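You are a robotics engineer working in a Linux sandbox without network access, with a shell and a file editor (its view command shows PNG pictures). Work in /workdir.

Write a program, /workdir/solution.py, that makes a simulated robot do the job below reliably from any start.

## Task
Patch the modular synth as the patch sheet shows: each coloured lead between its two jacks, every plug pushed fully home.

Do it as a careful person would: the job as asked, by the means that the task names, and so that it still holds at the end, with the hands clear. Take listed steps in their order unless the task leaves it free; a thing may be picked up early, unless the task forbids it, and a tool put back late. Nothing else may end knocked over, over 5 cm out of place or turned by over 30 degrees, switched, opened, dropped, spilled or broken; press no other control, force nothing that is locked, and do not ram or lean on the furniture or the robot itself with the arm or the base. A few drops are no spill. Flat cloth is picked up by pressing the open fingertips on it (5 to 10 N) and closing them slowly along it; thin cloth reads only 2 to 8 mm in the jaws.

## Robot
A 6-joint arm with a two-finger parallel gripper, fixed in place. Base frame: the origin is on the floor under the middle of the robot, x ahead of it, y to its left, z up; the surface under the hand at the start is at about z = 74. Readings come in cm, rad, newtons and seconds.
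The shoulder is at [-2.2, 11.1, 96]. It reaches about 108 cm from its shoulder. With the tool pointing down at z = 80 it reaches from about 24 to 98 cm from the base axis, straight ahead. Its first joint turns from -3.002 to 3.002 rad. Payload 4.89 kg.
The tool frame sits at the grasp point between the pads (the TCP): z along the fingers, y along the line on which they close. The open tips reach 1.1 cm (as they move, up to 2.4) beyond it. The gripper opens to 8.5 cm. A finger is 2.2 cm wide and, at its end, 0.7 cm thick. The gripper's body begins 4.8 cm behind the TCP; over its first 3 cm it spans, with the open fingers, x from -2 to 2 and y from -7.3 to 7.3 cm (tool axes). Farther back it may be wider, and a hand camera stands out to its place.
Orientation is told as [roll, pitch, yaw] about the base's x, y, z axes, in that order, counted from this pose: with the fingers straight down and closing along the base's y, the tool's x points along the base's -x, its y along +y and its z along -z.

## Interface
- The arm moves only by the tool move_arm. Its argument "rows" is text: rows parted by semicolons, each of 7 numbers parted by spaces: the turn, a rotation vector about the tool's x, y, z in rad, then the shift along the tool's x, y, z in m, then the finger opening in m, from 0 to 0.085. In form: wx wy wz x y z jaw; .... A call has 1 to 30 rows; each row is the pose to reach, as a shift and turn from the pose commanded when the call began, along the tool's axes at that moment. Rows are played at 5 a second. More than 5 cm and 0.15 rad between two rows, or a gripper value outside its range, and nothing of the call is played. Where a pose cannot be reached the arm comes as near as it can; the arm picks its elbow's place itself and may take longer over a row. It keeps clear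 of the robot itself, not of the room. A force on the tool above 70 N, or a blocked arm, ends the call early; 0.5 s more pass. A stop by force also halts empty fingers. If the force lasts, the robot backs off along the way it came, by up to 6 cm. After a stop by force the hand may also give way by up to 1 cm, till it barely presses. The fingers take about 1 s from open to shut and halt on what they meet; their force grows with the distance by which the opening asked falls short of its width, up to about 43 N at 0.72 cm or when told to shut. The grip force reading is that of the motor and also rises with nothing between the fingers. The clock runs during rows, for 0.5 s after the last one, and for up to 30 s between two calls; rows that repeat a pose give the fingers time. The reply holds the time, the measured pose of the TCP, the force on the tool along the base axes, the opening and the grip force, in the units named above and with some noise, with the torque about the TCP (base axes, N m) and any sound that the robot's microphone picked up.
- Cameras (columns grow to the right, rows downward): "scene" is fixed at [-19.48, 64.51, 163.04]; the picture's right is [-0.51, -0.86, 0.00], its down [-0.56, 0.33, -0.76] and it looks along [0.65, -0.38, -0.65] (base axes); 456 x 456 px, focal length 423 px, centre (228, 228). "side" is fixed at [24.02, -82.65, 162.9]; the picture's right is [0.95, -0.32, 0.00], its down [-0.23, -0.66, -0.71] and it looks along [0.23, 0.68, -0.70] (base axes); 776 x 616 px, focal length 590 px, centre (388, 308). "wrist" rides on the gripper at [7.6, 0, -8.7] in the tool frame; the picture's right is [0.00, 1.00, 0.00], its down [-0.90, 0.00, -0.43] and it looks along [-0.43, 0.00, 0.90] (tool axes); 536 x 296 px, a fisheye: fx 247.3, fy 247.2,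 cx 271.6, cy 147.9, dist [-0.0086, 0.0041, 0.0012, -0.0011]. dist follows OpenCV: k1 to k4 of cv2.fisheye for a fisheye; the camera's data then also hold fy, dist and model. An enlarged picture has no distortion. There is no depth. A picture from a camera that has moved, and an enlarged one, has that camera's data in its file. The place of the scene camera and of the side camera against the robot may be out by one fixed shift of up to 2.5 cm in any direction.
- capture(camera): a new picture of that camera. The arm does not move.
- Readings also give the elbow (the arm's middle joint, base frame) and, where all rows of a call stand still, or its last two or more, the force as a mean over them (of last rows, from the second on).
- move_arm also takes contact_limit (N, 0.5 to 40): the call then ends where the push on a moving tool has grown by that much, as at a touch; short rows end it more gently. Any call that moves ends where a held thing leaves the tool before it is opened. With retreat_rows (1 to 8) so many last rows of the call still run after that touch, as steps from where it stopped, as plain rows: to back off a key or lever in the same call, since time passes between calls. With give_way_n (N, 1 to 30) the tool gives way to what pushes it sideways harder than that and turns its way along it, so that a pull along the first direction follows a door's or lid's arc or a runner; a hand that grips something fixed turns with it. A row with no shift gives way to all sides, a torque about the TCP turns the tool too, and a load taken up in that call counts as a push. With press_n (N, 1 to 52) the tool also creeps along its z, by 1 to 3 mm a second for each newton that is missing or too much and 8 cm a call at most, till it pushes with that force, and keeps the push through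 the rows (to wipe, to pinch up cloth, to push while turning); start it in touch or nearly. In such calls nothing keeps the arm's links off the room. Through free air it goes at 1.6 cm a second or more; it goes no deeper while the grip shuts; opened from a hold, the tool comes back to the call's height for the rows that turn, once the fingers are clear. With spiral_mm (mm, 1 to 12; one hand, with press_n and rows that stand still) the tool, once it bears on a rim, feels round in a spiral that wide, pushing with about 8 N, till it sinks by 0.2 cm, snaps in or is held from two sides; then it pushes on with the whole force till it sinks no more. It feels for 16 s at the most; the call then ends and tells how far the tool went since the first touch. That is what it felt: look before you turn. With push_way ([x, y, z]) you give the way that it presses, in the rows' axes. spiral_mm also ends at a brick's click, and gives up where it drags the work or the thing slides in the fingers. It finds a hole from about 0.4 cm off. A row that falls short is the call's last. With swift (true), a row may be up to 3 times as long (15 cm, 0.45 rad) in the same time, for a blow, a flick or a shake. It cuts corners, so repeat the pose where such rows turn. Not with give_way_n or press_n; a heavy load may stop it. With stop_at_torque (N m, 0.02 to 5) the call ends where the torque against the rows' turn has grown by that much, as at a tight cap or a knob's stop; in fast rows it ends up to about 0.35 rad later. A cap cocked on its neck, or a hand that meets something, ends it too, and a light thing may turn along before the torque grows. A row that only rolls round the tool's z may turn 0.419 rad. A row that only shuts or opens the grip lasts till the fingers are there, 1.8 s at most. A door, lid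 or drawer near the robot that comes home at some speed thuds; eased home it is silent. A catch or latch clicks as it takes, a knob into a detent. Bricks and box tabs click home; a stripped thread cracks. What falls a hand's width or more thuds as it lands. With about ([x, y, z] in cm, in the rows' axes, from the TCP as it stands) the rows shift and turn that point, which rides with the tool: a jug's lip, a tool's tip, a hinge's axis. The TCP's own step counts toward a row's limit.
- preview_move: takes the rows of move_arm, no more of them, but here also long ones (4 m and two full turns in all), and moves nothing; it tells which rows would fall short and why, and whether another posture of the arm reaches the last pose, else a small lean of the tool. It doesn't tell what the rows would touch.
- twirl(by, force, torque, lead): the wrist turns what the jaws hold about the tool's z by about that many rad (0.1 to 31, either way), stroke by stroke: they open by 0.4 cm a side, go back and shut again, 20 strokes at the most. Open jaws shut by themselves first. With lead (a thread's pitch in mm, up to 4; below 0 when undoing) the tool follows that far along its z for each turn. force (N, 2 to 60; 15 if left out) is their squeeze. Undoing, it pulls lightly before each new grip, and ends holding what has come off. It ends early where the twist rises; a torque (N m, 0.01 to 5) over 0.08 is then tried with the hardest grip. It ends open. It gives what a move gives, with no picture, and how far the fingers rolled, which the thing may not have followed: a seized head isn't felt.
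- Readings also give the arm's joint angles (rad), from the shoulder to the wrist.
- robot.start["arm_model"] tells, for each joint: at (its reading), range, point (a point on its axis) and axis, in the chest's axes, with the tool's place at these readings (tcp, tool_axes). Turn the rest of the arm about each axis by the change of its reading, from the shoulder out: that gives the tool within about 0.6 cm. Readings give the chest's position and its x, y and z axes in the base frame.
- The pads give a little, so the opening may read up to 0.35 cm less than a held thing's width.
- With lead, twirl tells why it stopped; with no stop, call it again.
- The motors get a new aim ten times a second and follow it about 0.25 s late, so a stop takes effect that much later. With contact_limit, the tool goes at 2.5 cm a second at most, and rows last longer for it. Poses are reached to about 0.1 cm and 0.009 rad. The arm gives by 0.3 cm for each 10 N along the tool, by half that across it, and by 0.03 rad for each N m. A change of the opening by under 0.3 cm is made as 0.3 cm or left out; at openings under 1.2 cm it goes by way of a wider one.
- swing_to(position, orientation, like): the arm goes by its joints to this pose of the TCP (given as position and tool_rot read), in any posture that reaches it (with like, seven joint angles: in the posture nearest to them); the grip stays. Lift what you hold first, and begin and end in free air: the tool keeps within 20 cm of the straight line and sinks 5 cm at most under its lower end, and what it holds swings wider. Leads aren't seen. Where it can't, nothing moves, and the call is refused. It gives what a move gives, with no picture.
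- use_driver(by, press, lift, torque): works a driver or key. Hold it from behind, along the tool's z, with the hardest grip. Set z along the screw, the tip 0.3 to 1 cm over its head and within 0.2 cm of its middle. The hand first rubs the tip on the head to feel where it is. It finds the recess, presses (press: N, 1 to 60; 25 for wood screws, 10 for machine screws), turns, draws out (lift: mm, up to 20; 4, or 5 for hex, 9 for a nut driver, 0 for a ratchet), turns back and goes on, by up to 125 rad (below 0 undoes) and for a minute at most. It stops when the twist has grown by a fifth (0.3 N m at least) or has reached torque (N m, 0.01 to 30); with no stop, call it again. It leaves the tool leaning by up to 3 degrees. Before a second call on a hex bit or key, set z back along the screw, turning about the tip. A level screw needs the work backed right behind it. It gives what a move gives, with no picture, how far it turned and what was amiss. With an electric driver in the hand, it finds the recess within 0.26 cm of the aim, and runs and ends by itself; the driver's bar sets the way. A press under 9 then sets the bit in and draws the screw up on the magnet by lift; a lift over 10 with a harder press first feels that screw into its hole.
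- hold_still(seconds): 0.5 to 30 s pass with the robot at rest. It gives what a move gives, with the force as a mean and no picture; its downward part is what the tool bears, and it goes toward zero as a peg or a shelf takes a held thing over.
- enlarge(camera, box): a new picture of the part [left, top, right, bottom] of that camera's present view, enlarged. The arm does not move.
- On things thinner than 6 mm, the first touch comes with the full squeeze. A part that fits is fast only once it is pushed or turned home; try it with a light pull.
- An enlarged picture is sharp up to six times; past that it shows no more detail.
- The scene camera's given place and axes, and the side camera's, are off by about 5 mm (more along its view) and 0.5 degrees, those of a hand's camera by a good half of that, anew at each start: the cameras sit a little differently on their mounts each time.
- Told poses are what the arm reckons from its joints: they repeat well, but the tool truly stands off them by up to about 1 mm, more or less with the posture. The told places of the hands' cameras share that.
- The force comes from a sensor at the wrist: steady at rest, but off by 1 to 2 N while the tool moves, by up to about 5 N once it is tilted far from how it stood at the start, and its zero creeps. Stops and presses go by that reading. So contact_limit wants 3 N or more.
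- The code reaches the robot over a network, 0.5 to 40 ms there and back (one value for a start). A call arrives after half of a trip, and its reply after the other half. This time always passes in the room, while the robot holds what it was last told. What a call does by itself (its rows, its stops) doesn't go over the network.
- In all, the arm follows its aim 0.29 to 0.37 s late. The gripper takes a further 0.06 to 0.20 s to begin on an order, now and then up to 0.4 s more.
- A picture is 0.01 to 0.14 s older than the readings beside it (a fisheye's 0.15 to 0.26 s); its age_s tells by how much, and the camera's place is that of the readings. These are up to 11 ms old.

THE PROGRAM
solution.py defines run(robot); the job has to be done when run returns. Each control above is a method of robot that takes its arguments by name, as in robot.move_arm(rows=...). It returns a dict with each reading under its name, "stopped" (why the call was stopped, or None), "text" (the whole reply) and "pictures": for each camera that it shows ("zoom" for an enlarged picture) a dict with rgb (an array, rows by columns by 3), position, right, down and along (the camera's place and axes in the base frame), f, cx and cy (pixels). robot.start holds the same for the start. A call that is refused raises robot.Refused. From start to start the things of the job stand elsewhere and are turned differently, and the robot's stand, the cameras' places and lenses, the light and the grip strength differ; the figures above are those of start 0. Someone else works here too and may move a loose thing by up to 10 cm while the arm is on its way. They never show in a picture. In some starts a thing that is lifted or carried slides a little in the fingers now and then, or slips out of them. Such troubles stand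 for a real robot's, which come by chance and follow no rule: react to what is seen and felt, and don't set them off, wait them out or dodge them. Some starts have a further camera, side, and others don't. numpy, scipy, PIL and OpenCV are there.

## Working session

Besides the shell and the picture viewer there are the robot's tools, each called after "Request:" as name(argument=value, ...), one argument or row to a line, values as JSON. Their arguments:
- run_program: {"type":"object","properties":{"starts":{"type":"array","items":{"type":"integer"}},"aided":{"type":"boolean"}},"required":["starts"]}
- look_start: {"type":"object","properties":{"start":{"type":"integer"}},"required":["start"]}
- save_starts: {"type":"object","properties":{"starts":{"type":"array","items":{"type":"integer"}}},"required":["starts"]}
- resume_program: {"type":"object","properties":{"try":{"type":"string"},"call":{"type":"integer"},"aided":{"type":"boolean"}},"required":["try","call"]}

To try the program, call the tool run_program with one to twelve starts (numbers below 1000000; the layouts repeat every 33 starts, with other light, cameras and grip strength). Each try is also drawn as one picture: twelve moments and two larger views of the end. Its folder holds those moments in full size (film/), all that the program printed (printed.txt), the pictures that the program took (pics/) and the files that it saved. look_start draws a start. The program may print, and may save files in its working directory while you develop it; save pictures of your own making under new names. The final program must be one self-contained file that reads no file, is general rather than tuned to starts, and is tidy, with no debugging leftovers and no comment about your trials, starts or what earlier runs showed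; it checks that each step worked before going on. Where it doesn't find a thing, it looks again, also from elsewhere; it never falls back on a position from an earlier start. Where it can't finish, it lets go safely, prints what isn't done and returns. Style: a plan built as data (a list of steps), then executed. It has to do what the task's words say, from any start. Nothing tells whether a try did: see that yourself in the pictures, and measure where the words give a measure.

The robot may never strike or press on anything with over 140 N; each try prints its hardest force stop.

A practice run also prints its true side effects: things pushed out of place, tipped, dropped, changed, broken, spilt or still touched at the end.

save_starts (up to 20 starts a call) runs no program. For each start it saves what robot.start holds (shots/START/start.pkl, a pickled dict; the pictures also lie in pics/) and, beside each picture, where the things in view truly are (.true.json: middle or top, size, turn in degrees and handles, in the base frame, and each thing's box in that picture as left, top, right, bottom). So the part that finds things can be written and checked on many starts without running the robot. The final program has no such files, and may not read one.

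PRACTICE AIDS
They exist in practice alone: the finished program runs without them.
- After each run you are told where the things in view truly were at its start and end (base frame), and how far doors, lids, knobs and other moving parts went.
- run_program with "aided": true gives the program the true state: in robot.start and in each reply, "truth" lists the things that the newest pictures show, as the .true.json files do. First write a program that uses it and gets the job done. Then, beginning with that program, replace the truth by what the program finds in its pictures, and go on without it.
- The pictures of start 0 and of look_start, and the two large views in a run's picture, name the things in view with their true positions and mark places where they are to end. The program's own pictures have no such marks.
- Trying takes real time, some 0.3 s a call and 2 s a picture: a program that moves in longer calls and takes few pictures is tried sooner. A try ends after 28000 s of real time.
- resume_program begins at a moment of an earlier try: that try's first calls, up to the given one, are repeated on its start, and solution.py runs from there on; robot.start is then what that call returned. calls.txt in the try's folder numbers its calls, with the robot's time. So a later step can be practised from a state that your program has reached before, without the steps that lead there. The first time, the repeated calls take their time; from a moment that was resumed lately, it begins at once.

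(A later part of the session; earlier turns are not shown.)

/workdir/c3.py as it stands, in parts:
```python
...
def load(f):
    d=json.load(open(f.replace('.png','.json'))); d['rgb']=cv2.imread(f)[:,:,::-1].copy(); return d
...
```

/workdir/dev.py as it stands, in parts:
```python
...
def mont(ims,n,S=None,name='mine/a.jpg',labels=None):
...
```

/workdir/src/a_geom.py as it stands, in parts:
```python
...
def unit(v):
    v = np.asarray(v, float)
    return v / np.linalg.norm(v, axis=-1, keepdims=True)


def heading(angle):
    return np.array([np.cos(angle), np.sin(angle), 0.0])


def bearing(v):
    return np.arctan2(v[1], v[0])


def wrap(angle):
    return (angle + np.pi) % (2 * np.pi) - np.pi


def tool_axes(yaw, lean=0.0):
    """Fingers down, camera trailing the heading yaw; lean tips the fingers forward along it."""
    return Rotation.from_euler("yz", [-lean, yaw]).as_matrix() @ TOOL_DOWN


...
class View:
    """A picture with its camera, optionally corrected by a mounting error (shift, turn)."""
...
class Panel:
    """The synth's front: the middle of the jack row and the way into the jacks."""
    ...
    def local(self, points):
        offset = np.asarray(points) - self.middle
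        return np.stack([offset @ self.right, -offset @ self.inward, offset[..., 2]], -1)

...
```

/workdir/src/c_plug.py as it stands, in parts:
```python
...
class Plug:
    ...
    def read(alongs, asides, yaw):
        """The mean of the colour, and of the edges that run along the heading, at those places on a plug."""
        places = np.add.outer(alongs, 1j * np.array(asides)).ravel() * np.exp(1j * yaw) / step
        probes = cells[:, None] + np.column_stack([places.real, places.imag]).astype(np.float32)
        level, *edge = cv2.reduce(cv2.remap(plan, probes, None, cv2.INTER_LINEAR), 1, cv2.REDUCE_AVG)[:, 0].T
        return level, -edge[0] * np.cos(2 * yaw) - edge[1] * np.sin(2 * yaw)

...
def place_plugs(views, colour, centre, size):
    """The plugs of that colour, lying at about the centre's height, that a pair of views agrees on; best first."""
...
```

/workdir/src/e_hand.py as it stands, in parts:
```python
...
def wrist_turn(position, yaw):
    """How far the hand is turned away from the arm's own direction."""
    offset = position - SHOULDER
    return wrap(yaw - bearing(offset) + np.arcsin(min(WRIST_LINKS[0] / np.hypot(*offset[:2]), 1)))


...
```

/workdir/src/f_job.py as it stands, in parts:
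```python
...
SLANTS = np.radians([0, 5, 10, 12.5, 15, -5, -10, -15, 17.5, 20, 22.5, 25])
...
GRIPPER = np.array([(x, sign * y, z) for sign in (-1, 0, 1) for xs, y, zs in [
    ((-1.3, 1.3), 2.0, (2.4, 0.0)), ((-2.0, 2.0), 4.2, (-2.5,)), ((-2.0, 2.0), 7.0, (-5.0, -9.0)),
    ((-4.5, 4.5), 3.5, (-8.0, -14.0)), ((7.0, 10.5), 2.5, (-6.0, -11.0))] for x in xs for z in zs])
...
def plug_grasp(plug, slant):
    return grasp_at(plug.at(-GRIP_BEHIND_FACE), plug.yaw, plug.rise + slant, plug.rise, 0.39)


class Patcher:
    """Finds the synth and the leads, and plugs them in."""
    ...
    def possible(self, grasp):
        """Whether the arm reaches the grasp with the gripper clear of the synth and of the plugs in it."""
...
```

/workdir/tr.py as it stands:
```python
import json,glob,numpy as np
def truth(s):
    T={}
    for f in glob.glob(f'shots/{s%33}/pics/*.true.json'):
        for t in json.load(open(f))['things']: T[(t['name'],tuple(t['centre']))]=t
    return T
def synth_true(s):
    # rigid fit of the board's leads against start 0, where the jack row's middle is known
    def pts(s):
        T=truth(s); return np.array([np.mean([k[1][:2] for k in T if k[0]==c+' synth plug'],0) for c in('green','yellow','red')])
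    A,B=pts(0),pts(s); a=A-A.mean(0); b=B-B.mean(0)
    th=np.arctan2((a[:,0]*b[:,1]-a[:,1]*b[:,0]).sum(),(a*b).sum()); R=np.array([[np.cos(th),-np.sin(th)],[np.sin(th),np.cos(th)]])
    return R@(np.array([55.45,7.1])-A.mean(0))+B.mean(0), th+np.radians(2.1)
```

```bash
cd /workdir && python3 - <<'E'
import glob,json,numpy as np,re
for r in ('043_start990025',):
    L=open(f'runs/{r}/calls.txt').read().splitlines()
    looks=[l for l in L if 'enlarge' in l or 'capture' in l]
    F=sorted(glob.glob(f'runs/{r}/pics/*.json'),key=lambda f:int(f.split('/')[-1].split('_')[0]))
    F=[f for f in F if not f.split('/')[-1].startswith('000')]
    print(len(looks),len(F)); print(json.load(open(F[3])))
    for l,f in zip(looks,F):
        d=json.load(open(f)); t=float(l.split()[1])
        if 1100<t<1750: print(l,f.split('/')[-1],np.round(d['position'],1),np.round(d['along'],2))
E
cat endcheck.py; cat mkends.sh mkshort.sh
```

```text
391 391
{'position': [43.7, 24.49, 97.11], 'right': [-0.704, 0.7102, -0.0028], 'down': [0.3992, 0.3989, 0.8256], 'along': [0.5874, 0.58, -0.5643], 'f': 660.0, 'cx': 266.6, 'cy': 253.2, 'age_s': 0.213}
514 1130.1 s enlarge 566_zoom.json [ 38.2  48.5 104.8] [ 0.29  0.31 -0.91]
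516 1132.1 s enlarge 568_zoom.json [ 43.6  42.9 104.8] [ 0.31  0.31 -0.9 ]
519 1137.7 s enlarge 571_zoom.json [ 17.5  55.2 118.9] [ 0.2   0.21 -0.96]
521 1142.3 s enlarge 573_zoom.json [ 20.6  50.9 103.9] [-0.11  0.41 -0.9 ]
523 1144.4 s enlarge 575_zoom.json [ 32.2  54.1 103.9] [-0.11  0.41 -0.9 ]
527 1151.2 s enlarge 579_zoom.json [27.  51.  91.9] [-0.12  0.42 -0.9 ]
533 1178.7 s enlarge 585_zoom.json [ 40.   37.3 102.4] [ 0.3   0.31 -0.9 ]
534 1178.7 s enlarge 586_zoom.json [ 40.   37.3 102.4] [ 0.3   0.31 -0.9 ]
557 1224.7 s enlarge 610_zoom.json [ 47.6  39.3 104.7] [ 0.3   0.31 -0.9 ]
559 1226.8 s enlarge 612_zoom.json [ 41.9  45.  104.6] [ 0.31  0.3  -0.9 ]
562 1233.9 s enlarge 615_zoom.json [ 88.5  -1.4 116.5] [ 0.54  0.22 -0.81]
564 1238.1 s enlarge 617_zoom.json [ 95.8   3.1 101.5] [ 0.55  0.38 -0.74]
566 1240.9 s enlarge 619_zoom.json [103.3  -3.7  96.8] [ 0.86  0.37 -0.34]
577 1278.2 s enlarge 631_zoom.json [ 64.6  22.6 104.7] [ 0.3   0.31 -0.9 ]
579 1280.3 s enlarge 633_zoom.json [ 58.8  28.2 104.7] [ 0.3   0.31 -0.9 ]
582 1286.6 s enlarge 636_zoom.json [ 88.2  -1.6 116.8] [ 0.53  0.22 -0.82]
584 1291.2 s enlarge 638_zoom.json [98.2  1.3 99.9] [ 0.7   0.36 -0.61]
586 1293.2 s enlarge 640_zoom.json [104.6  -5.   95.6] [ 0.91  0.33 -0.25]
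591 1304.9 s enlarge 645_zoom.json [ 64.6  22.8 104.6] [ 0.31  0.3  -0.9 ]
593 1306.8 s enlarge 647_zoom.json [ 58.9  28.1 104.7] [ 0.3   0.31 -0.9 ]
596 1313.1 s enlarge 650_zoom.json [ 88.2  -1.6 116.6] [ 0.55  0.22 -0.81]
598 1318.4 s enlarge 653_zoom.json [ 98.2   1.2 100.1] [ 0.69  0.36 -0.63]
600 1320.2 s enlarge 655_zoom.json [104.5  -5.1  95.7] [ 0.91  0.33 -0.26]
605 1332.7 s enlarge 660_zoom.json [ 64.5  22.5 104.7] [ 0.3   0.31 -0.9 ]
607 1334.7 s enlarge 662_zoom.json [ 59.   28.2 104.6] [ 0.3   0.31 -0.9 ]
610 1341.2 s enlarge 665_zoom.json [ 88.   -1.7 116.5] [ 0.55  0.21 -0.81]
612 1346.3 s enlarge 667_zoom.json [ 98.2   0.4 100.4] [ 0.65  0.38 -0.66]
614 1348.2 s enlarge 669_zoom.json [104.8  -5.2  96.3] [ 0.89  0.36 -0.28]
619 1360.2 s enlarge 674_zoom.json [ 64.5  22.6 104.7] [ 0.31  0.3  -0.9 ]
621 1362.1 s enlarge 676_zoom.json [ 58.9  28.1 104.7] [ 0.3   0.31 -0.9 ]
624 1368.6 s enlarge 679_zoom.json [ 88.3  -1.6 116.5] [ 0.53  0.22 -0.82]
626 1373.0 s enlarge 681_zoom.json [ 98.1   1.3 100.1] [ 0.68  0.36 -0.63]
628 1375.0 s enlarge 683_zoom.json [104.8  -5.3  95.2] [ 0.92  0.33 -0.21]
633 1386.7 s enlarge 688_zoom.json [ 64.5  22.4 104.7] [ 0.3   0.31 -0.9 ]
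635 1388.9 s enlarge 691_zoom.json [ 58.9  28.3 104.7] [ 0.31  0.3  -0.9 ]
638 1395.2 s enlarge 694_zoom.json [ 88.4  -1.7 116.5] [ 0.53  0.22 -0.82]
640 1399.9 s enlarge 696_zoom.json [ 98.3   0.5 100.4] [ 0.65  0.38 -0.66]
642 1401.8 s enlarge 698_zoom.json [105.1  -5.2  95.8] [ 0.9   0.36 -0.24]
647 1413.1 s enlarge 703_zoom.json [ 64.5  22.6 104.7] [ 0.31  0.31 -0.9 ]
649 1415.0 s enlarge 705_zoom.json [ 58.9  28.3 104.8] [ 0.3  0.3 -0.9]
652 1421.6 s enlarge 708_zoom.json [ 88.3  -1.6 116.5] [ 0.55  0.22 -0.81]
654 1426.2 s enlarge 710_zoom.json [ 98.2   0.5 100.4] [ 0.65  0.38 -0.66]
656 1428.0 s enlarge 712_zoom.json [104.8  -5.1  96.2] [ 0.89  0.36 -0.28]
661 1440.4 s enlarge 717_zoom.json [ 58.9  28.2 104.7] [ 0.31  0.31 -0.9 ]
663 1442.3 s enlarge 719_zoom.json [ 53.3  33.8 104.8] [ 0.3   0.31 -0.9 ]
666 1449.4 s enlarge 722_zoom.json [ 88.5  -1.5 116.3] [ 0.55  0.22 -0.81]
668 1454.4 s enlarge 724_zoom.json [ 98.2   1.4 100.1] [ 0.69  0.36 -0.63]
670 1456.3 s enlarge 726_zoom.json [104.5  -5.   95.8] [ 0.91  0.34 -0.26]
675 1468.8 s enlarge 732_zoom.json [ 58.9  28.  104.8] [ 0.3   0.31 -0.9 ]
677 1470.9 s enlarge 734_zoom.json [ 53.2  33.8 104.7] [ 0.31  0.31 -0.9 ]
680 1478.0 s enlarge 737_zoom.json [ 88.3  -1.6 116.6] [ 0.55  0.22 -0.81]
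682 1483.6 s enlarge 739_zoom.json [ 98.2   0.5 100.4] [ 0.65  0.38 -0.66]
684 1485.5 s enlarge 741_zoom.json [104.8  -5.1  96.2] [ 0.89  0.36 -0.28]
689 1501.3 s enlarge 746_zoom.json [ 59.   28.2 104.7] [ 0.3   0.31 -0.9 ]
691 1503.4 s enlarge 748_zoom.json [ 53.3  33.8 104.7] [ 0.3  0.3 -0.9]
694 1510.5 s enlarge 751_zoom.json [ 88.4  -1.4 116.6] [ 0.55  0.22 -0.81]
696 1516.3 s enlarge 753_zoom.json [ 98.2   0.6 100.5] [ 0.65  0.38 -0.65]
698 1518.2 s enlarge 755_zoom.json [105.1  -5.4  95.7] [ 0.9   0.36 -0.24]
703 1530.8 s enlarge 760_zoom.json [ 58.8  28.1 104.6] [ 0.3   0.31 -0.9 ]
705 1532.7 s enlarge 762_zoom.json [ 53.3  33.8 104.7] [ 0.3  0.3 -0.9]
708 1539.8 s enlarge 765_zoom.json [ 88.3  -1.6 116.5] [ 0.55  0.22 -0.81]
710 1545.4 s enlarge 768_zoom.json [ 98.3   0.6 100.4] [ 0.65  0.38 -0.66]
712 1547.4 s enlarge 770_zoom.json [105.1  -5.2  95.7] [ 0.9   0.37 -0.24]
717 1559.8 s enlarge 775_zoom.json [ 58.9  28.  104.9] [ 0.3   0.31 -0.9 ]
719 1561.9 s enlarge 777_zoom.json [ 53.2  33.8 104.6] [ 0.31  0.31 -0.9 ]
722 1568.8 s enlarge 780_zoom.json [ 88.6  -1.4 116.4] [ 0.54  0.22 -0.81]
724 1574.1 s enlarge 782_zoom.json [ 98.2   0.5 100.5] [ 0.65  0.38 -0.65]
726 1576.0 s enlarge 784_zoom.json [104.8  -5.1  96.2] [ 0.89  0.36 -0.28]
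731 1588.5 s enlarge 789_zoom.json [ 58.9  27.9 104.7] [ 0.3   0.31 -0.9 ]
733 1590.6 s enlarge 791_zoom.json [ 53.2  33.8 104.7] [ 0.31  0.3  -0.9 ]
735 1594.2 s enlarge 793_zoom.json [ 43.9  43.1 104.7] [ 0.3   0.31 -0.9 ]
737 1596.2 s enlarge 795_zoom.json [ 38.3  48.7 104.7] [ 0.3   0.31 -0.9 ]
739 1599.3 s enlarge 797_zoom.json [ 42.   45.  104.7] [ 0.31  0.3  -0.9 ]
741 1601.2 s enlarge 799_zoom.json [ 47.7  39.3 104.7] [ 0.3   0.31 -0.9 ]
743 1603.6 s enlarge 801_zoom.json [ 45.7  41.3 104.6] [ 0.31  0.3  -0.9 ]
745 1605.6 s enlarge 803_zoom.json [ 51.6  35.6 104.7] [ 0.3   0.31 -0.9 ]
747 1607.7 s enlarge 805_zoom.json [ 49.5  37.5 104.7] [ 0.3   0.31 -0.9 ]
749 1609.9 s enlarge 807_zoom.json [ 55.2  31.8 104.7] [ 0.31  0.31 -0.9 ]
752 1616.0 s enlarge 810_zoom.json [ 88.1  -1.6 116.6] [ 0.55  0.21 -0.81]
754 1621.5 s enlarge 812_zoom.json [ 98.2   0.5 100.4] [ 0.65  0.39 -0.66]
756 1623.3 s enlarge 814_zoom.json [104.8  -5.2  96.3] [ 0.89  0.36 -0.28]
761 1635.5 s enlarge 820_zoom.json [ 58.9  28.  104.8] [ 0.3   0.31 -0.9 ]
763 1637.6 s enlarge 822_zoom.json [ 53.3  33.8 104.7] [ 0.3   0.31 -0.9 ]
766 1644.7 s enlarge 825_zoom.json [ 88.3  -1.6 116.5] [ 0.55  0.22 -0.81]
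768 1650.8 s enlarge 827_zoom.json [ 99.5   0.3 104.2] [ 0.01  0.41 -0.91]
770 1653.0 s enlarge 829_zoom.json [ 89.7  -3.6 103.9] [-0.15  0.41 -0.9 ]
774 1659.8 s enlarge 833_zoom.json [95.6 -3.1 91.2] [-0.13  0.4  -0.91]
782 1693.6 s enlarge 841_zoom.json [ 51.4  26.2 102.3] [ 0.31  0.31 -0.9 ]
783 1693.7 s enlarge 842_zoom.json [ 51.4  26.2 102.3] [ 0.31  0.31 -0.9 ]
807 1743.8 s enlarge 867_zoom.json [ 58.9  28.1 104.6] [ 0.31  0.31 -0.9 ]
809 1745.9 s enlarge 869_zoom.json [ 53.2  33.9 104.7] [ 0.3  0.3 -0.9]
811 1749.0 s enlarge 871_zoom.json [ 57.   30.1 104.8] [ 0.3  0.3 -0.9]
import sys,glob,cv2,numpy as np
runs=sorted(glob.glob(f'runs/{sys.argv[1]}_start*'))
for part in range(0,len(runs),4):
    rows=[]
    for r in runs[part:part+4]:
        Z=sorted(glob.glob(r+'/pics/*_zoom.png'),key=lambda f:int(f.split('/')[-1].split('_')[0]))[-16:]
        tiles=[]
        for i in (14,10,6,4,0):
            im=cv2.imread(Z[i]); h,w=im.shape[:2]
            im=im[int(.12*h):int(.78*h)]
            tiles.append(cv2.resize(im,(390,260),interpolation=cv2.INTER_AREA))
        row=np.hstack(tiles); cv2.putText(row,r[-4:],(3,20),0,0.7,(255,0,255),2); rows.append(row)
    cv2.imwrite(f'mine/end{part//4}.jpg',np.vstack(rows),[1,92])
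# dev build that patches only the two outermost leads
cat src/*.py devlog.py > solution.py
cat >> solution.py <<'EOP'
_order = lead_order
def lead_order(patcher): return [o for o in _order(patcher) if o[0] in ("pink", "blue")]
EOP
# dev build that ends after the pink lead
cat src/*.py devlog.py > solution.py
cat >> solution.py <<'EOP'
_connect = Patcher.connect
def _short(self, colour, jack, mate):
    if self.is_home(14) and self.is_home(15): raise GiveUp
    return _connect(self, colour, jack, mate)
Patcher.connect = _short
_send = Hand.send
def _logged(self, rows, **o):
    s = _send(self, rows, **o); log("   .", self.robot.calls, len(rows), o, self.position, self.force, self.width, s or ""); return s
Hand.send = _logged
EOP
```

```bash
cd /workdir && sed -n 560,592p runs/043_start990025/calls.txt | tr '\n' ';'; sed -n 753,760p runs/043_start990025/calls.txt | tr '\n' ';'; python3 - <<'E'
exec(open('dev.py').read())
r='runs/043_start990025/pics/'
ids=[615,617,619,636,638,640,810,812,814,825,827,829]
mont([load(f'{r}{i}_zoom.png')['rgb'] for i in ids],3,S=520,labels=ids)
E
```

```text
560 1228.8 s move_arm;561 1233.9 s move_arm;562 1233.9 s enlarge;563 1238.1 s move_arm;564 1238.1 s enlarge;565 1240.8 s move_arm;566 1240.9 s enlarge;567 1243.8 s move_arm;568 1250.7 s move_arm;569 1252.8 s move_arm;570 1255.7 s move_arm;571 1258.9 s move_arm;572 1266.4 s move_arm;573 1267.7 s move_arm;574 1269.8 s move_arm;575 1276.5 s move_arm;576 1278.1 s move_arm;577 1278.2 s enlarge;578 1280.3 s move_arm;579 1280.3 s enlarge;580 1282.7 s move_arm;581 1286.6 s move_arm;582 1286.6 s enlarge;583 1291.2 s move_arm;584 1291.2 s enlarge;585 1293.2 s move_arm;586 1293.2 s enlarge;587 1296.4 s move_arm;588 1298.0 s move_arm;589 1299.7 s move_arm;590 1304.8 s move_arm;591 1304.9 s enlarge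;592 1306.8 s move_arm;753 1621.4 s move_arm;754 1621.5 s enlarge;755 1623.3 s move_arm;756 1623.3 s enlarge;757 1626.6 s move_arm;758 1628.2 s move_arm;759 1629.7 s move_arm;760 1635.5 s move_arm;
```

View /workdir/mine/a.jpg

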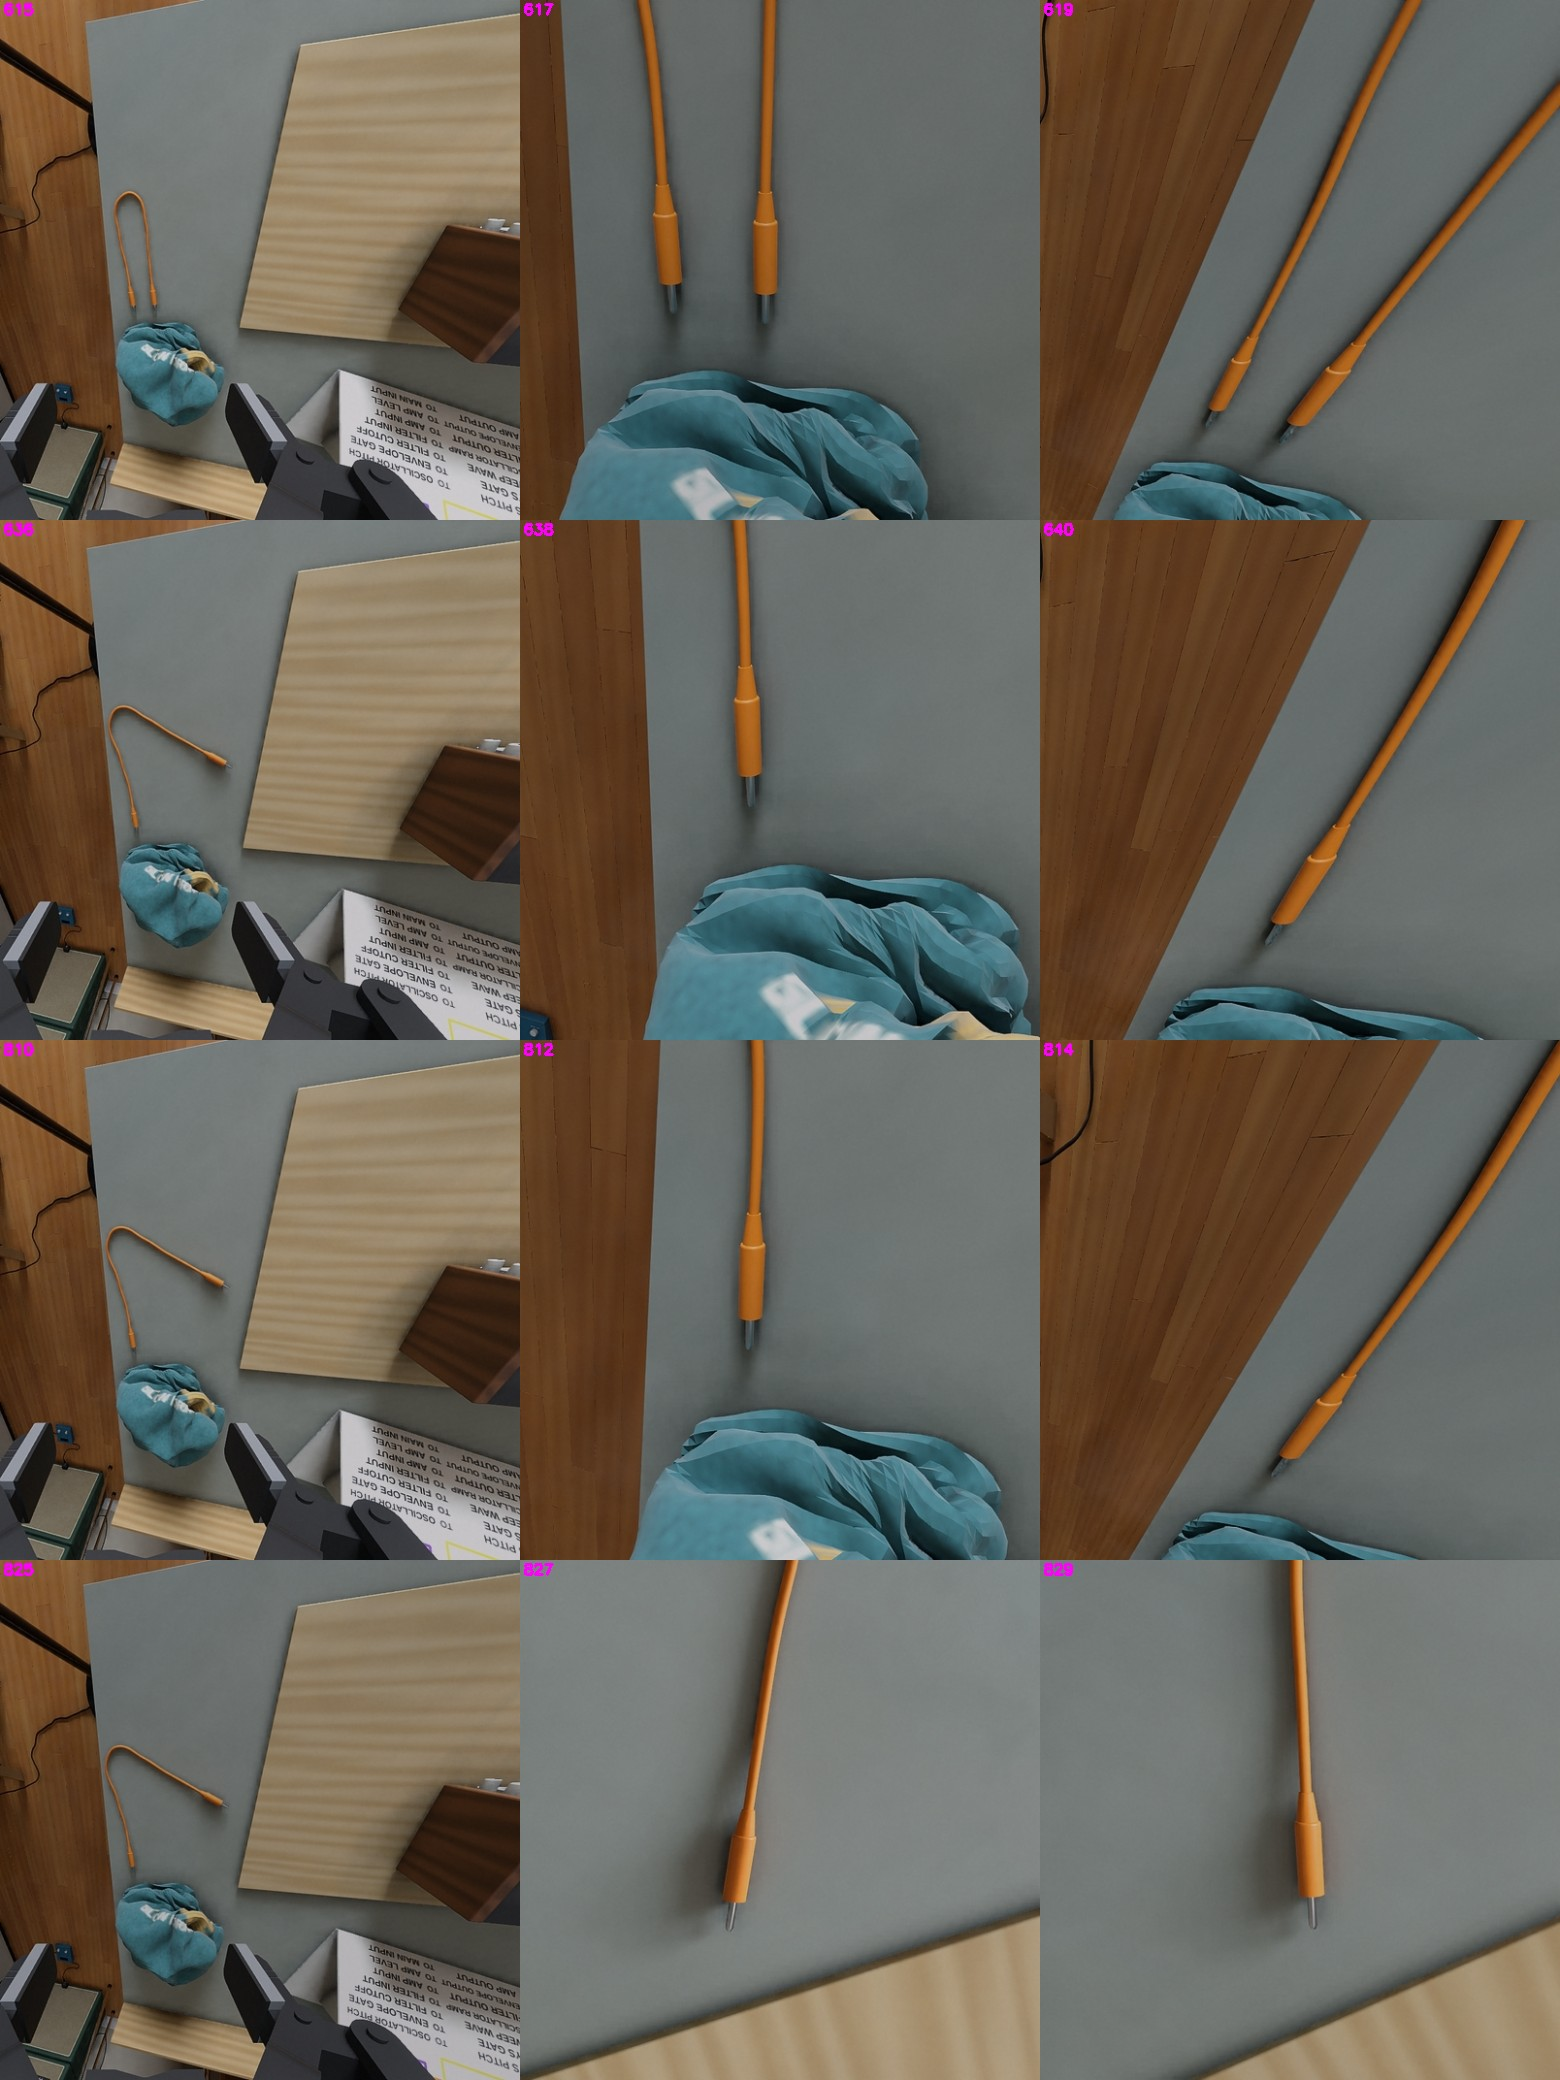

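```bash
cd /workdir && python3 - <<'E'
exec(open('dev.py').read())
r='043_start990025'
L=open(f'runs/{r}/calls.txt').read().splitlines()
looks=[l for l in L if 'enlarge' in l or 'capture' in l]
F=sorted(glob.glob(f'runs/{r}/pics/*.json'),key=lambda f:int(f.split('/')[-1].split('_')[0]))
F=[f for f in F if not f.split('/')[-1].startswith('000')]
sel=[]
for l,f in zip(looks,F):
    d=json.load(open(f)); t=float(l.split()[1])
    if 1745<t<2350: print(l,f.split('/')[-1][:-10],np.round(d['position'],0),end=' | '); sel.append(f)
ims=[load(f.replace('.json','.png'))['rgb'] for f in sel]
mont(ims[:30],6,S=320,labels=[f.split('/')[-1][:-10] for f in sel])
E
```

```text
809 1745.9 s enlarge 869 [ 53.  34. 105.] | 811 1749.0 s enlarge 871 [ 57.  30. 105.] | 813 1750.9 s enlarge 873 [ 63.  24. 105.] | 816 1757.5 s enlarge 876 [ 66.   7. 119.] | 818 1763.3 s enlarge 878 [ 61.  12. 104.] | 820 1765.7 s enlarge 880 [ 64.  24. 104.] | 837 1831.2 s enlarge 898 [ 51.  26. 102.] | 838 1831.2 s enlarge 899 [ 51.  26. 102.] | 861 1877.0 s enlarge 922 [ 59.  28. 105.] | 863 1879.2 s enlarge 924 [ 65.  23. 105.] | 866 1884.1 s enlarge 927 [ 66.   7. 119.] | 868 1890.1 s enlarge 929 [ 61.  12. 104.] | 870 1892.2 s enlarge 931 [ 64.  24. 104.] | 873 1898.2 s enlarge 934 [ 59.  28. 105.] | 875 1900.3 s enlarge 936 [ 53.  34. 105.] | 892 1964.0 s enlarge 954 [ 51.  26. 102.] | 893 1964.1 s enlarge 955 [ 51.  26. 102.] | 915 2005.2 s enlarge 977 [ 59.  28. 105.] | 917 2007.2 s enlarge 979 [ 65.  23. 105.] | 920 2012.1 s enlarge 982 [ 66.   7. 119.] | 922 2018.3 s enlarge 984 [ 58.  11. 104.] | 924 2020.4 s enlarge 987 [ 63.  22. 104.] | 927 2026.7 s enlarge 990 [ 59.  28. 105.] | 929 2028.6 s enlarge 992 [ 53.  34. 105.] | 946 2092.3 s enlarge 1009 [ 51.  26. 102.] | 947 2092.4 s enlarge 1010 [ 51.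  26. 102.] | 969 2134.4 s enlarge 1033 [ 59.  28. 105.] | 971 2136.5 s enlarge 1035 [ 65.  23. 105.] | 974 2141.4 s enlarge 1038 [ 66.   7. 119.] | 976 2147.6 s enlarge 1040 [ 60.  11. 104.] | 978 2149.9 s enlarge 1042 [ 64.  23. 104.] | 981 2156.2 s enlarge 1045 [ 59.  28. 105.] | 983 2158.3 s enlarge 1047 [ 53.  34. 105.] | 1000 2221.8 s enlarge 1064 [ 51.  26. 102.] | 1001 2221.9 s enlarge 1065 [ 51.  26. 102.] | 1024 2267.5 s enlarge 1089 [ 59.  28. 105.] | 1026 2269.4 s enlarge 1091 [ 65.  23. 105.] | 1029 2274.4 s enlarge 1094 [ 66.   7. 119.] | 1031 2280.8 s enlarge 1096 [ 62.  12. 104.] | 1033 2283.1 s enlarge 1098 [ 65.  24. 104.] | 1036 2289.5 s enlarge 1101 [ 59.  28. 105.] | 1038 2291.6 s enlarge 1103 [ 53.  34. 105.] | 
```

View /workdir/mine/a.jpg

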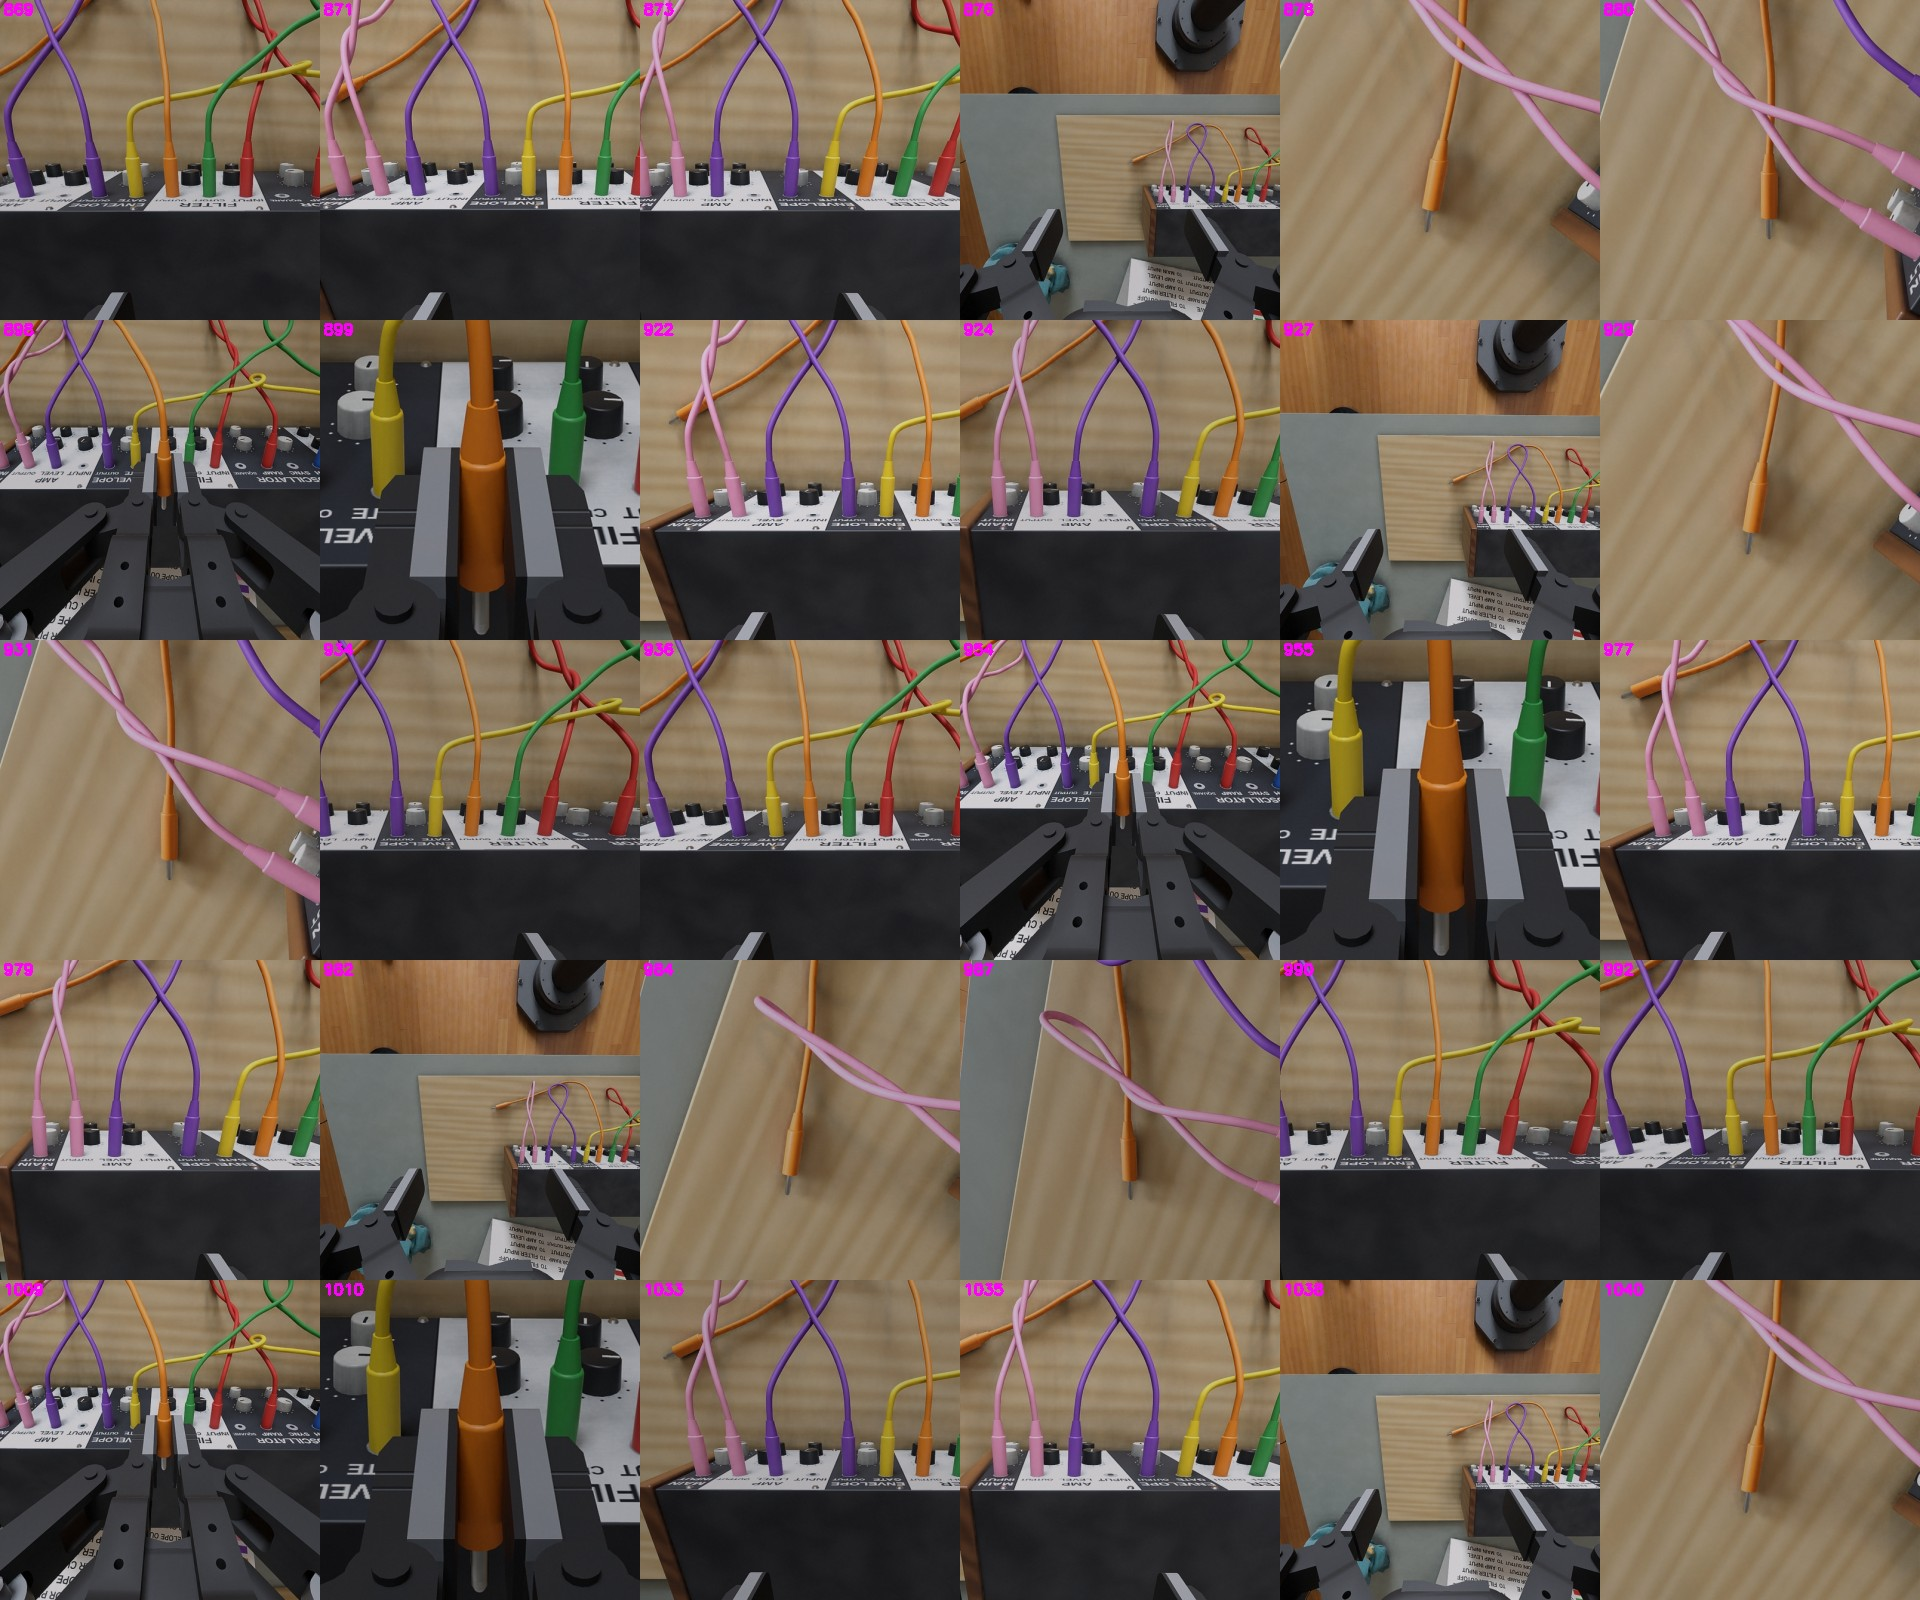

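```bash
cd /workdir && python3 - <<'E'
exec(open('dev.py').read())
def log(*a): pass
r='runs/043_start990025/pics/'
a,b=np.array([42.5,51.0]),np.array([61.3,32.5])   # jacks 0 and 10 (true plug middles)
right=unit(b-a); yaw=bearing(right)+np.pi/2
mid=a+right*7.5*2.65+heading(yaw)[:2]*1.3
P=Panel([*mid,84.7],yaw)
job=Patcher.__new__(Patcher); job.panel=P
for i,j in ((878,880),(929,931),(984,987),(1040,1042)):
    V=[View(load(f'{r}{k}_zoom.png')) for k in (i,j)]
    for p in place_plugs(V,'orange',np.array([68.5,14.5,75.4]),16):
        print(i,np.round(P.local(p.middle),1),round(np.degrees(wrap(p.yaw-yaw))),[job.possible(plug_grasp(p,s)) for s in SLANTS])
        g=plug_grasp(p,0.); c=g.position+GRIPPER@tool_axes(g.yaw,g.lean).T; l=P.local(c); l[:,2]=c[:,2]
        k=(np.abs(l[:,0])<23)&(l[:,1]<4.5)&(l[:,2]<88); print(np.round(l[k],1),round(wrist_turn(g.position,g.yaw),2))
E
python3 - <<'E'
for r in ('043_start990008',):
    L=[l.split() for l in open(f'/workdir/runs/{r}/calls.txt').read().splitlines()]
    t=0;o=''
    for l in L:
        d=float(l[1])-t; t=float(l[1])
        o+= f' {d:.1f}' if l[3]=='move_arm' else f' Z{l[0]}'
        if l[3]!='move_arm' and len(o.split('\n')[-1])>110: o+='\n'
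    print(o)
E
```

```text
878 [23.8  7.7 -9.5] -66 [False, False, False, False, False, False, False, False, False, False, False, False]
[[22.5  0.6 82.2]
 [22.5  0.6 86.2]
 [18.9  2.2 82.2]
 [18.8  2.2 86.2]] -0.4
929 [23.8  7.7 -9.5] -65 [False, False, False, False, False, False, False, False, False, False, False, False]
[[22.5  0.6 82.2]
 [22.5  0.6 86.2]
 [18.8  2.3 82.2]
 [18.8  2.3 86.2]] -0.38
984 [23.4 11.  -9.5] -73 [np.True_, False, False, False, False, np.True_, False, False, False, np.True_, np.True_, np.True_]
[] -0.5
1040 [23.8  9.5 -9.5] -70 [False, False, False, False, False, False, False, False, False, False, False, False]
[[19.3  3.7 82.2]
 [19.3  3.7 86.2]] -0.44
 1.7 3.3 Z3 3.2 Z5 2.5 Z7 2.3 Z9 2.3 Z11 3.3 Z13 3.3 Z15 2.3 Z17 2.3 Z19 3.3 Z21 2.3 3.0 Z24 3.9 Z26 15.5 Z28 13.1 Z30
 13.4 Z32 7.2 Z34 2.1 Z36 3.0 1.5 2.4 Z40 3.2 2.8 1.3 1.8 3.2 5.5 5.0 Z48 Z49 3.9 1.2 1.3 1.2 1.3 1.2 1.2 1.2 1.5 1.2 1.7 1.2 4.4 4.5 4.4 4.4 4.5 1.2 1.9 1.6 1.4 1.9 Z72
 1.8 Z74 3.9 3.0 Z77 6.7 Z79 2.2 Z81 2.8 1.4 2.5 Z85 3.2 2.5 1.2 1.7 14.0 Z91 Z92 3.9 1.2 1.3 1.2 1.3 1.2 1.2 1.3 1.4 1.2 1.7 1.2 4.4 4.5 4.4 4.5 4.4 1.2 1.9 1.6 1.5 1.8 Z115
 2.1 Z117 2.5 4.3 Z120 5.4 Z122 2.0 Z124 3.0 1.7 2.4 Z128 3.2 2.6 1.2 1.9 3.6 6.2 6.1 Z136 Z137 4.0 1.2 1.2 1.3 1.2 1.2 1.3 1.2 1.5 1.2 1.8 1.3 4.4 4.4 4.5 4.4 4.4 1.3 2.0 1.7 1.4 1.9 Z160
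 2.0 Z162 2.6 3.3 Z165 5.4 Z167 2.0 Z169 2.7 1.4 2.4 Z173 3.2 2.8 1.2 1.4 17.3 Z179 Z180 3.8 1.3 1.2 1.2 1.3 1.2 1.2 1.3 1.4 1.2 1.9 1.2 4.4 4.5 4.4 1.3 1.4 1.6 1.5 1.8 Z201
 2.1 Z203 2.6 2.6 Z206 5.5 Z208 2.0 Z210 2.8 1.0 2.4 Z214 3.2 2.6 1.2 1.8 21.2 6.1 6.0 Z222 Z223 3.9 1.2 1.3 1.2 1.2 1.3 1.2 1.3 1.4 1.2 1.7 1.2 4.4 4.5 4.4 4.4 4.5 4.4 1.3 1.8 1.6 1.5 1.8 Z247
 2.1 Z249 1.7 2.8 Z252 5.9 Z254 2.0 Z256 2.7 1.4 2.4 Z260 3.1 2.9 1.2 1.9 18.4 Z266 Z267 3.8 1.2 1.3 1.2 1.2 1.3 1.2 1.3 1.4 1.6 1.7 1.2 4.4 4.5 4.4 4.4 1.3 1.8 1.7 1.4 1.8 Z289
 2.0 Z291 3.4 3.9 Z294 4.7 Z296 2.2 Z298 3.2 1.6 2.4 Z302 3.3 3.7 1.2 1.9 4.7 6.2 6.1 Z310 Z311 3.9 1.3 1.2 1.2 1.3 1.2 1.2 1.3 1.2 2.0 1.3 1.6 1.3 4.4 4.4 4.5 4.4 1.2 1.9 1.6 1.5 1.8 Z334
 2.1 Z336 2.9 2.8 Z339 6.4 Z341 2.3 Z343 2.9 1.4 2.5 Z347 3.2 2.6 1.3 1.8 26.6 Z353 Z354 3.9 1.3 1.2 1.2 1.3 1.2 1.2 1.3 1.4 1.2 1.7 1.2 4.4 4.5 4.4 4.4 1.3 1.8 1.7 1.4 1.8 Z376
 1.8 Z378 2.4 3.7 Z381 3.4 Z383 2.3 Z385 3.2 1.6 2.4 Z389 3.3 2.6 1.2 1.8 3.5 2.6 5.0 Z397 Z398 3.9 1.2 1.3 1.2 1.2 1.3 1.2 1.2 1.3 1.8 1.3 1.6 1.3 4.4 4.4 4.5 4.4 4.4 1.3 1.8 1.7 1.4 1.8 Z422
 2.1 Z424 4.3 2.8 Z427 4.6 Z429 2.1 Z431 2.6 1.4 2.5 Z435 3.2 2.6 1.3 1.6 18.9 Z441 Z442 3.9 1.3 1.2 1.3 1.2 1.2 1.3 1.2 1.2 1.9 1.2 1.7 1.2 4.5 4.4 4.4 4.5 1.2 2.1 1.6 1.4 1.9 Z465
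 1.9 Z467 2.5 4.2 Z470 5.3 Z472 2.3 Z474 3.9 1.5 2.6 Z478 3.3 2.3 1.3 1.6 3.4 2.1 5.2 Z486 Z487 3.9 1.2 1.2 1.3 1.2 1.3 1.2 1.2 1.5 1.2 1.8 1.3 4.4 4.4 4.5 4.4 4.4 4.5 1.2 1.9 1.6 1.5 1.8 Z511
 1.9 Z513 2.4 3.3 Z516 5.8 Z518 2.1 Z520 2.7 1.5 2.4 Z524 3.2 2.7 1.2 2.3 18.3 Z530 Z531 3.8 1.2 1.3 1.2 1.2 1.3 1.2 1.2 1.5 1.2 1.6 1.3 4.4 4.5 4.5 4.4 4.5 4.4 4.4 1.2 1.9 1.6 1.5 1.8 Z556
 2.1 Z558 2.4 4.3 Z561 3.2 Z563 2.3 Z565 3.1 1.5 2.6 Z569 3.3 2.3 1.2 1.6 3.5 2.6 5.1 Z577 Z578 3.8 1.2 1.2 1.3 1.2 1.3 1.2 1.2 1.6 1.3 1.6 1.3 4.4 4.4 4.5 4.4 1.2 1.9 1.6 1.4 1.9 Z600
 2.1 Z602 2.5 3.0 Z605 4.5 Z607 2.3 Z609 2.9 1.4 2.4 Z613 3.2 2.7 1.2 1.8 18.7 Z619 Z620 3.8 1.2 1.3 1.2 1.2 1.3 1.2 1.3 1.8 1.2 1.7 1.2 4.5 4.4 4.4 4.5 4.4 1.2 1.9 1.6 1.5 1.8 Z643
 2.1 Z645 2.5 Z647 1.8 Z649 3.0 Z651 1.8 Z653 2.4 Z655 2.1 Z657 2.1 Z659 2.0 Z661 2.2 Z663 2.1 Z665 2.7 Z667 1.8 Z669
 2.6 Z671 1.9 Z673 2.7 Z675 1.9 Z677 3.3 1.2
```

```bash
cd /workdir && cat > solution.py <<'E'
def run(robot):
    print(robot.start["stopped"]); print(robot.start["text"][:900])
E
```

```text
(no output)
```

Request:
resume_program(
  try="043_start990008",
  call=197,
)

```text
start 990008: the program ran to its end; ended at 443 s after 0 calls; force stops 1, the hardest at 70 N; side effects: none; picture: runs/044_start990008/film.png
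truly, at the start (base frame, cm): blue synth lead middle [-9.4, 76.4, 74.2]; blue synth plug middle [-3.8, 85.3, 74.5], turned 90.0 degrees; blue synth plug middle [-0.8, 82.4, 74.5], turned 47.0 degrees; yellow synth lead middle [71.1, 18.1, 75.1]; yellow synth plug middle [76.9, 26.8, 75.4], turned 1.0 degrees; yellow synth plug middle [79.9, 23.9, 75.4], turned -32.0 degrees; green synth lead middle [15.2, 73.9, 75.1]; green synth plug middle [21.0, 82.7, 75.4], turned 126.0 degrees; green synth plug middle [24.0, 79.7, 75.4], turned -13.0 degrees; red synth lead middle [35.2, 33.8, 75.1]; red synth plug middle [26.4, 39.6, 75.4], turned -153.0 degrees; red synth plug middle [29.4, 42.6, 75.4], turned -148.0 degrees; orange synth lead middle [84.4, 7.7, 74.2]; orange synth plug middle [88.3, 17.4, 74.5], turned 8.0 degrees; orange synth plug middle [91.8, 15.1, 74.5], turned -22.0 degrees; purple synth lead middle [12.9, 56.1, 75.1]
truly, at the end (base frame, cm): blue synth lead middle [-9.4, 76.4, 74.2]; blue synth plug middle [-3.8, 85.3, 74.5], turned 90.0 degrees; blue synth plug middle [-0.8, 82.4, 74.5], turned 47.0 degrees; yellow synth lead middle [71.1, 18.1, 75.1]; yellow synth plug middle [76.9, 26.9, 75.4], turned 19.0 degrees; yellow synth plug middle [79.9, 23.9, 75.4], turned -14.0 degrees; green synth lead middle [15.2, 74.0, 75.1]; green synth plug middle [21.0, 82.7, 75.4], turned 123.0 degrees; green synth plug middle [24.0, 79.8, 75.4], turned 100.0 degrees; red synth lead middle [35.2, 33.8, 75.1]; red synth plug middle [26.5, 39.7, 75.4], turned 69.0 degrees; red synth plug middle [29.5, 42.7, 75.4], turned 77.0 degrees; orange synth lead middle [84.4, 7.7, 74.2]; orange synth plug middle [88.3, 17.4, 74.5], turned 8.0 degrees; orange synth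 plug middle [91.8, 15.1, 74.5], turned -22.0 degrees; purple synth lead middle [43.1, 29.8, 81.2]
None
clock: 443.2
position: [47.44, 37.1, 86.58]
tool_rot: [0.0, 0.006, 0.796]
wrist_force: [-0.6, -0.2, 0.3]
mean force: [-1.06, -0.74, 0.44]
ft_torque: [0.03, -0.09, 0.0]
grip_width: 1.6
grip_force: 0.1
joint angles: [0.487, 0.34, 0.0, 1.93, 2.265, 1.573, -0.307]
elbow: [18.22, 7.21, 136.1]
joints allow a turn about the tool's z of: [3.316, -2.618]
chest position: [0.01, 0.02, 96.0]
chest axes: [[1.0, 0.0, 0.0], [0.0, 1.0, 0.0], [0.0, 0.0, 1.0]]
stops so far: 1, the hardest at 70 N
```

```bash
cd /workdir && cp final_v2.py solution.py; ls -d runs/04[3-9]* | tail -3
```

```text
runs/043_start990011
runs/043_start990025
runs/044_start990008
```

```bash
cd /workdir && sed -n 172,180p runs/043_start990008/calls.txt; cat > solution.py <<'E'
def run(robot):
    print(robot.start["stopped"]); print(robot.start["text"][:1100])
E
```

```text
172 382.9 s move_arm
173 383.0 s enlarge
174 386.2 s move_arm
175 389.0 s move_arm
176 390.2 s move_arm
177 391.6 s move_arm
178 408.9 s move_arm
179 408.9 s enlarge
180 409.0 s enlarge
```

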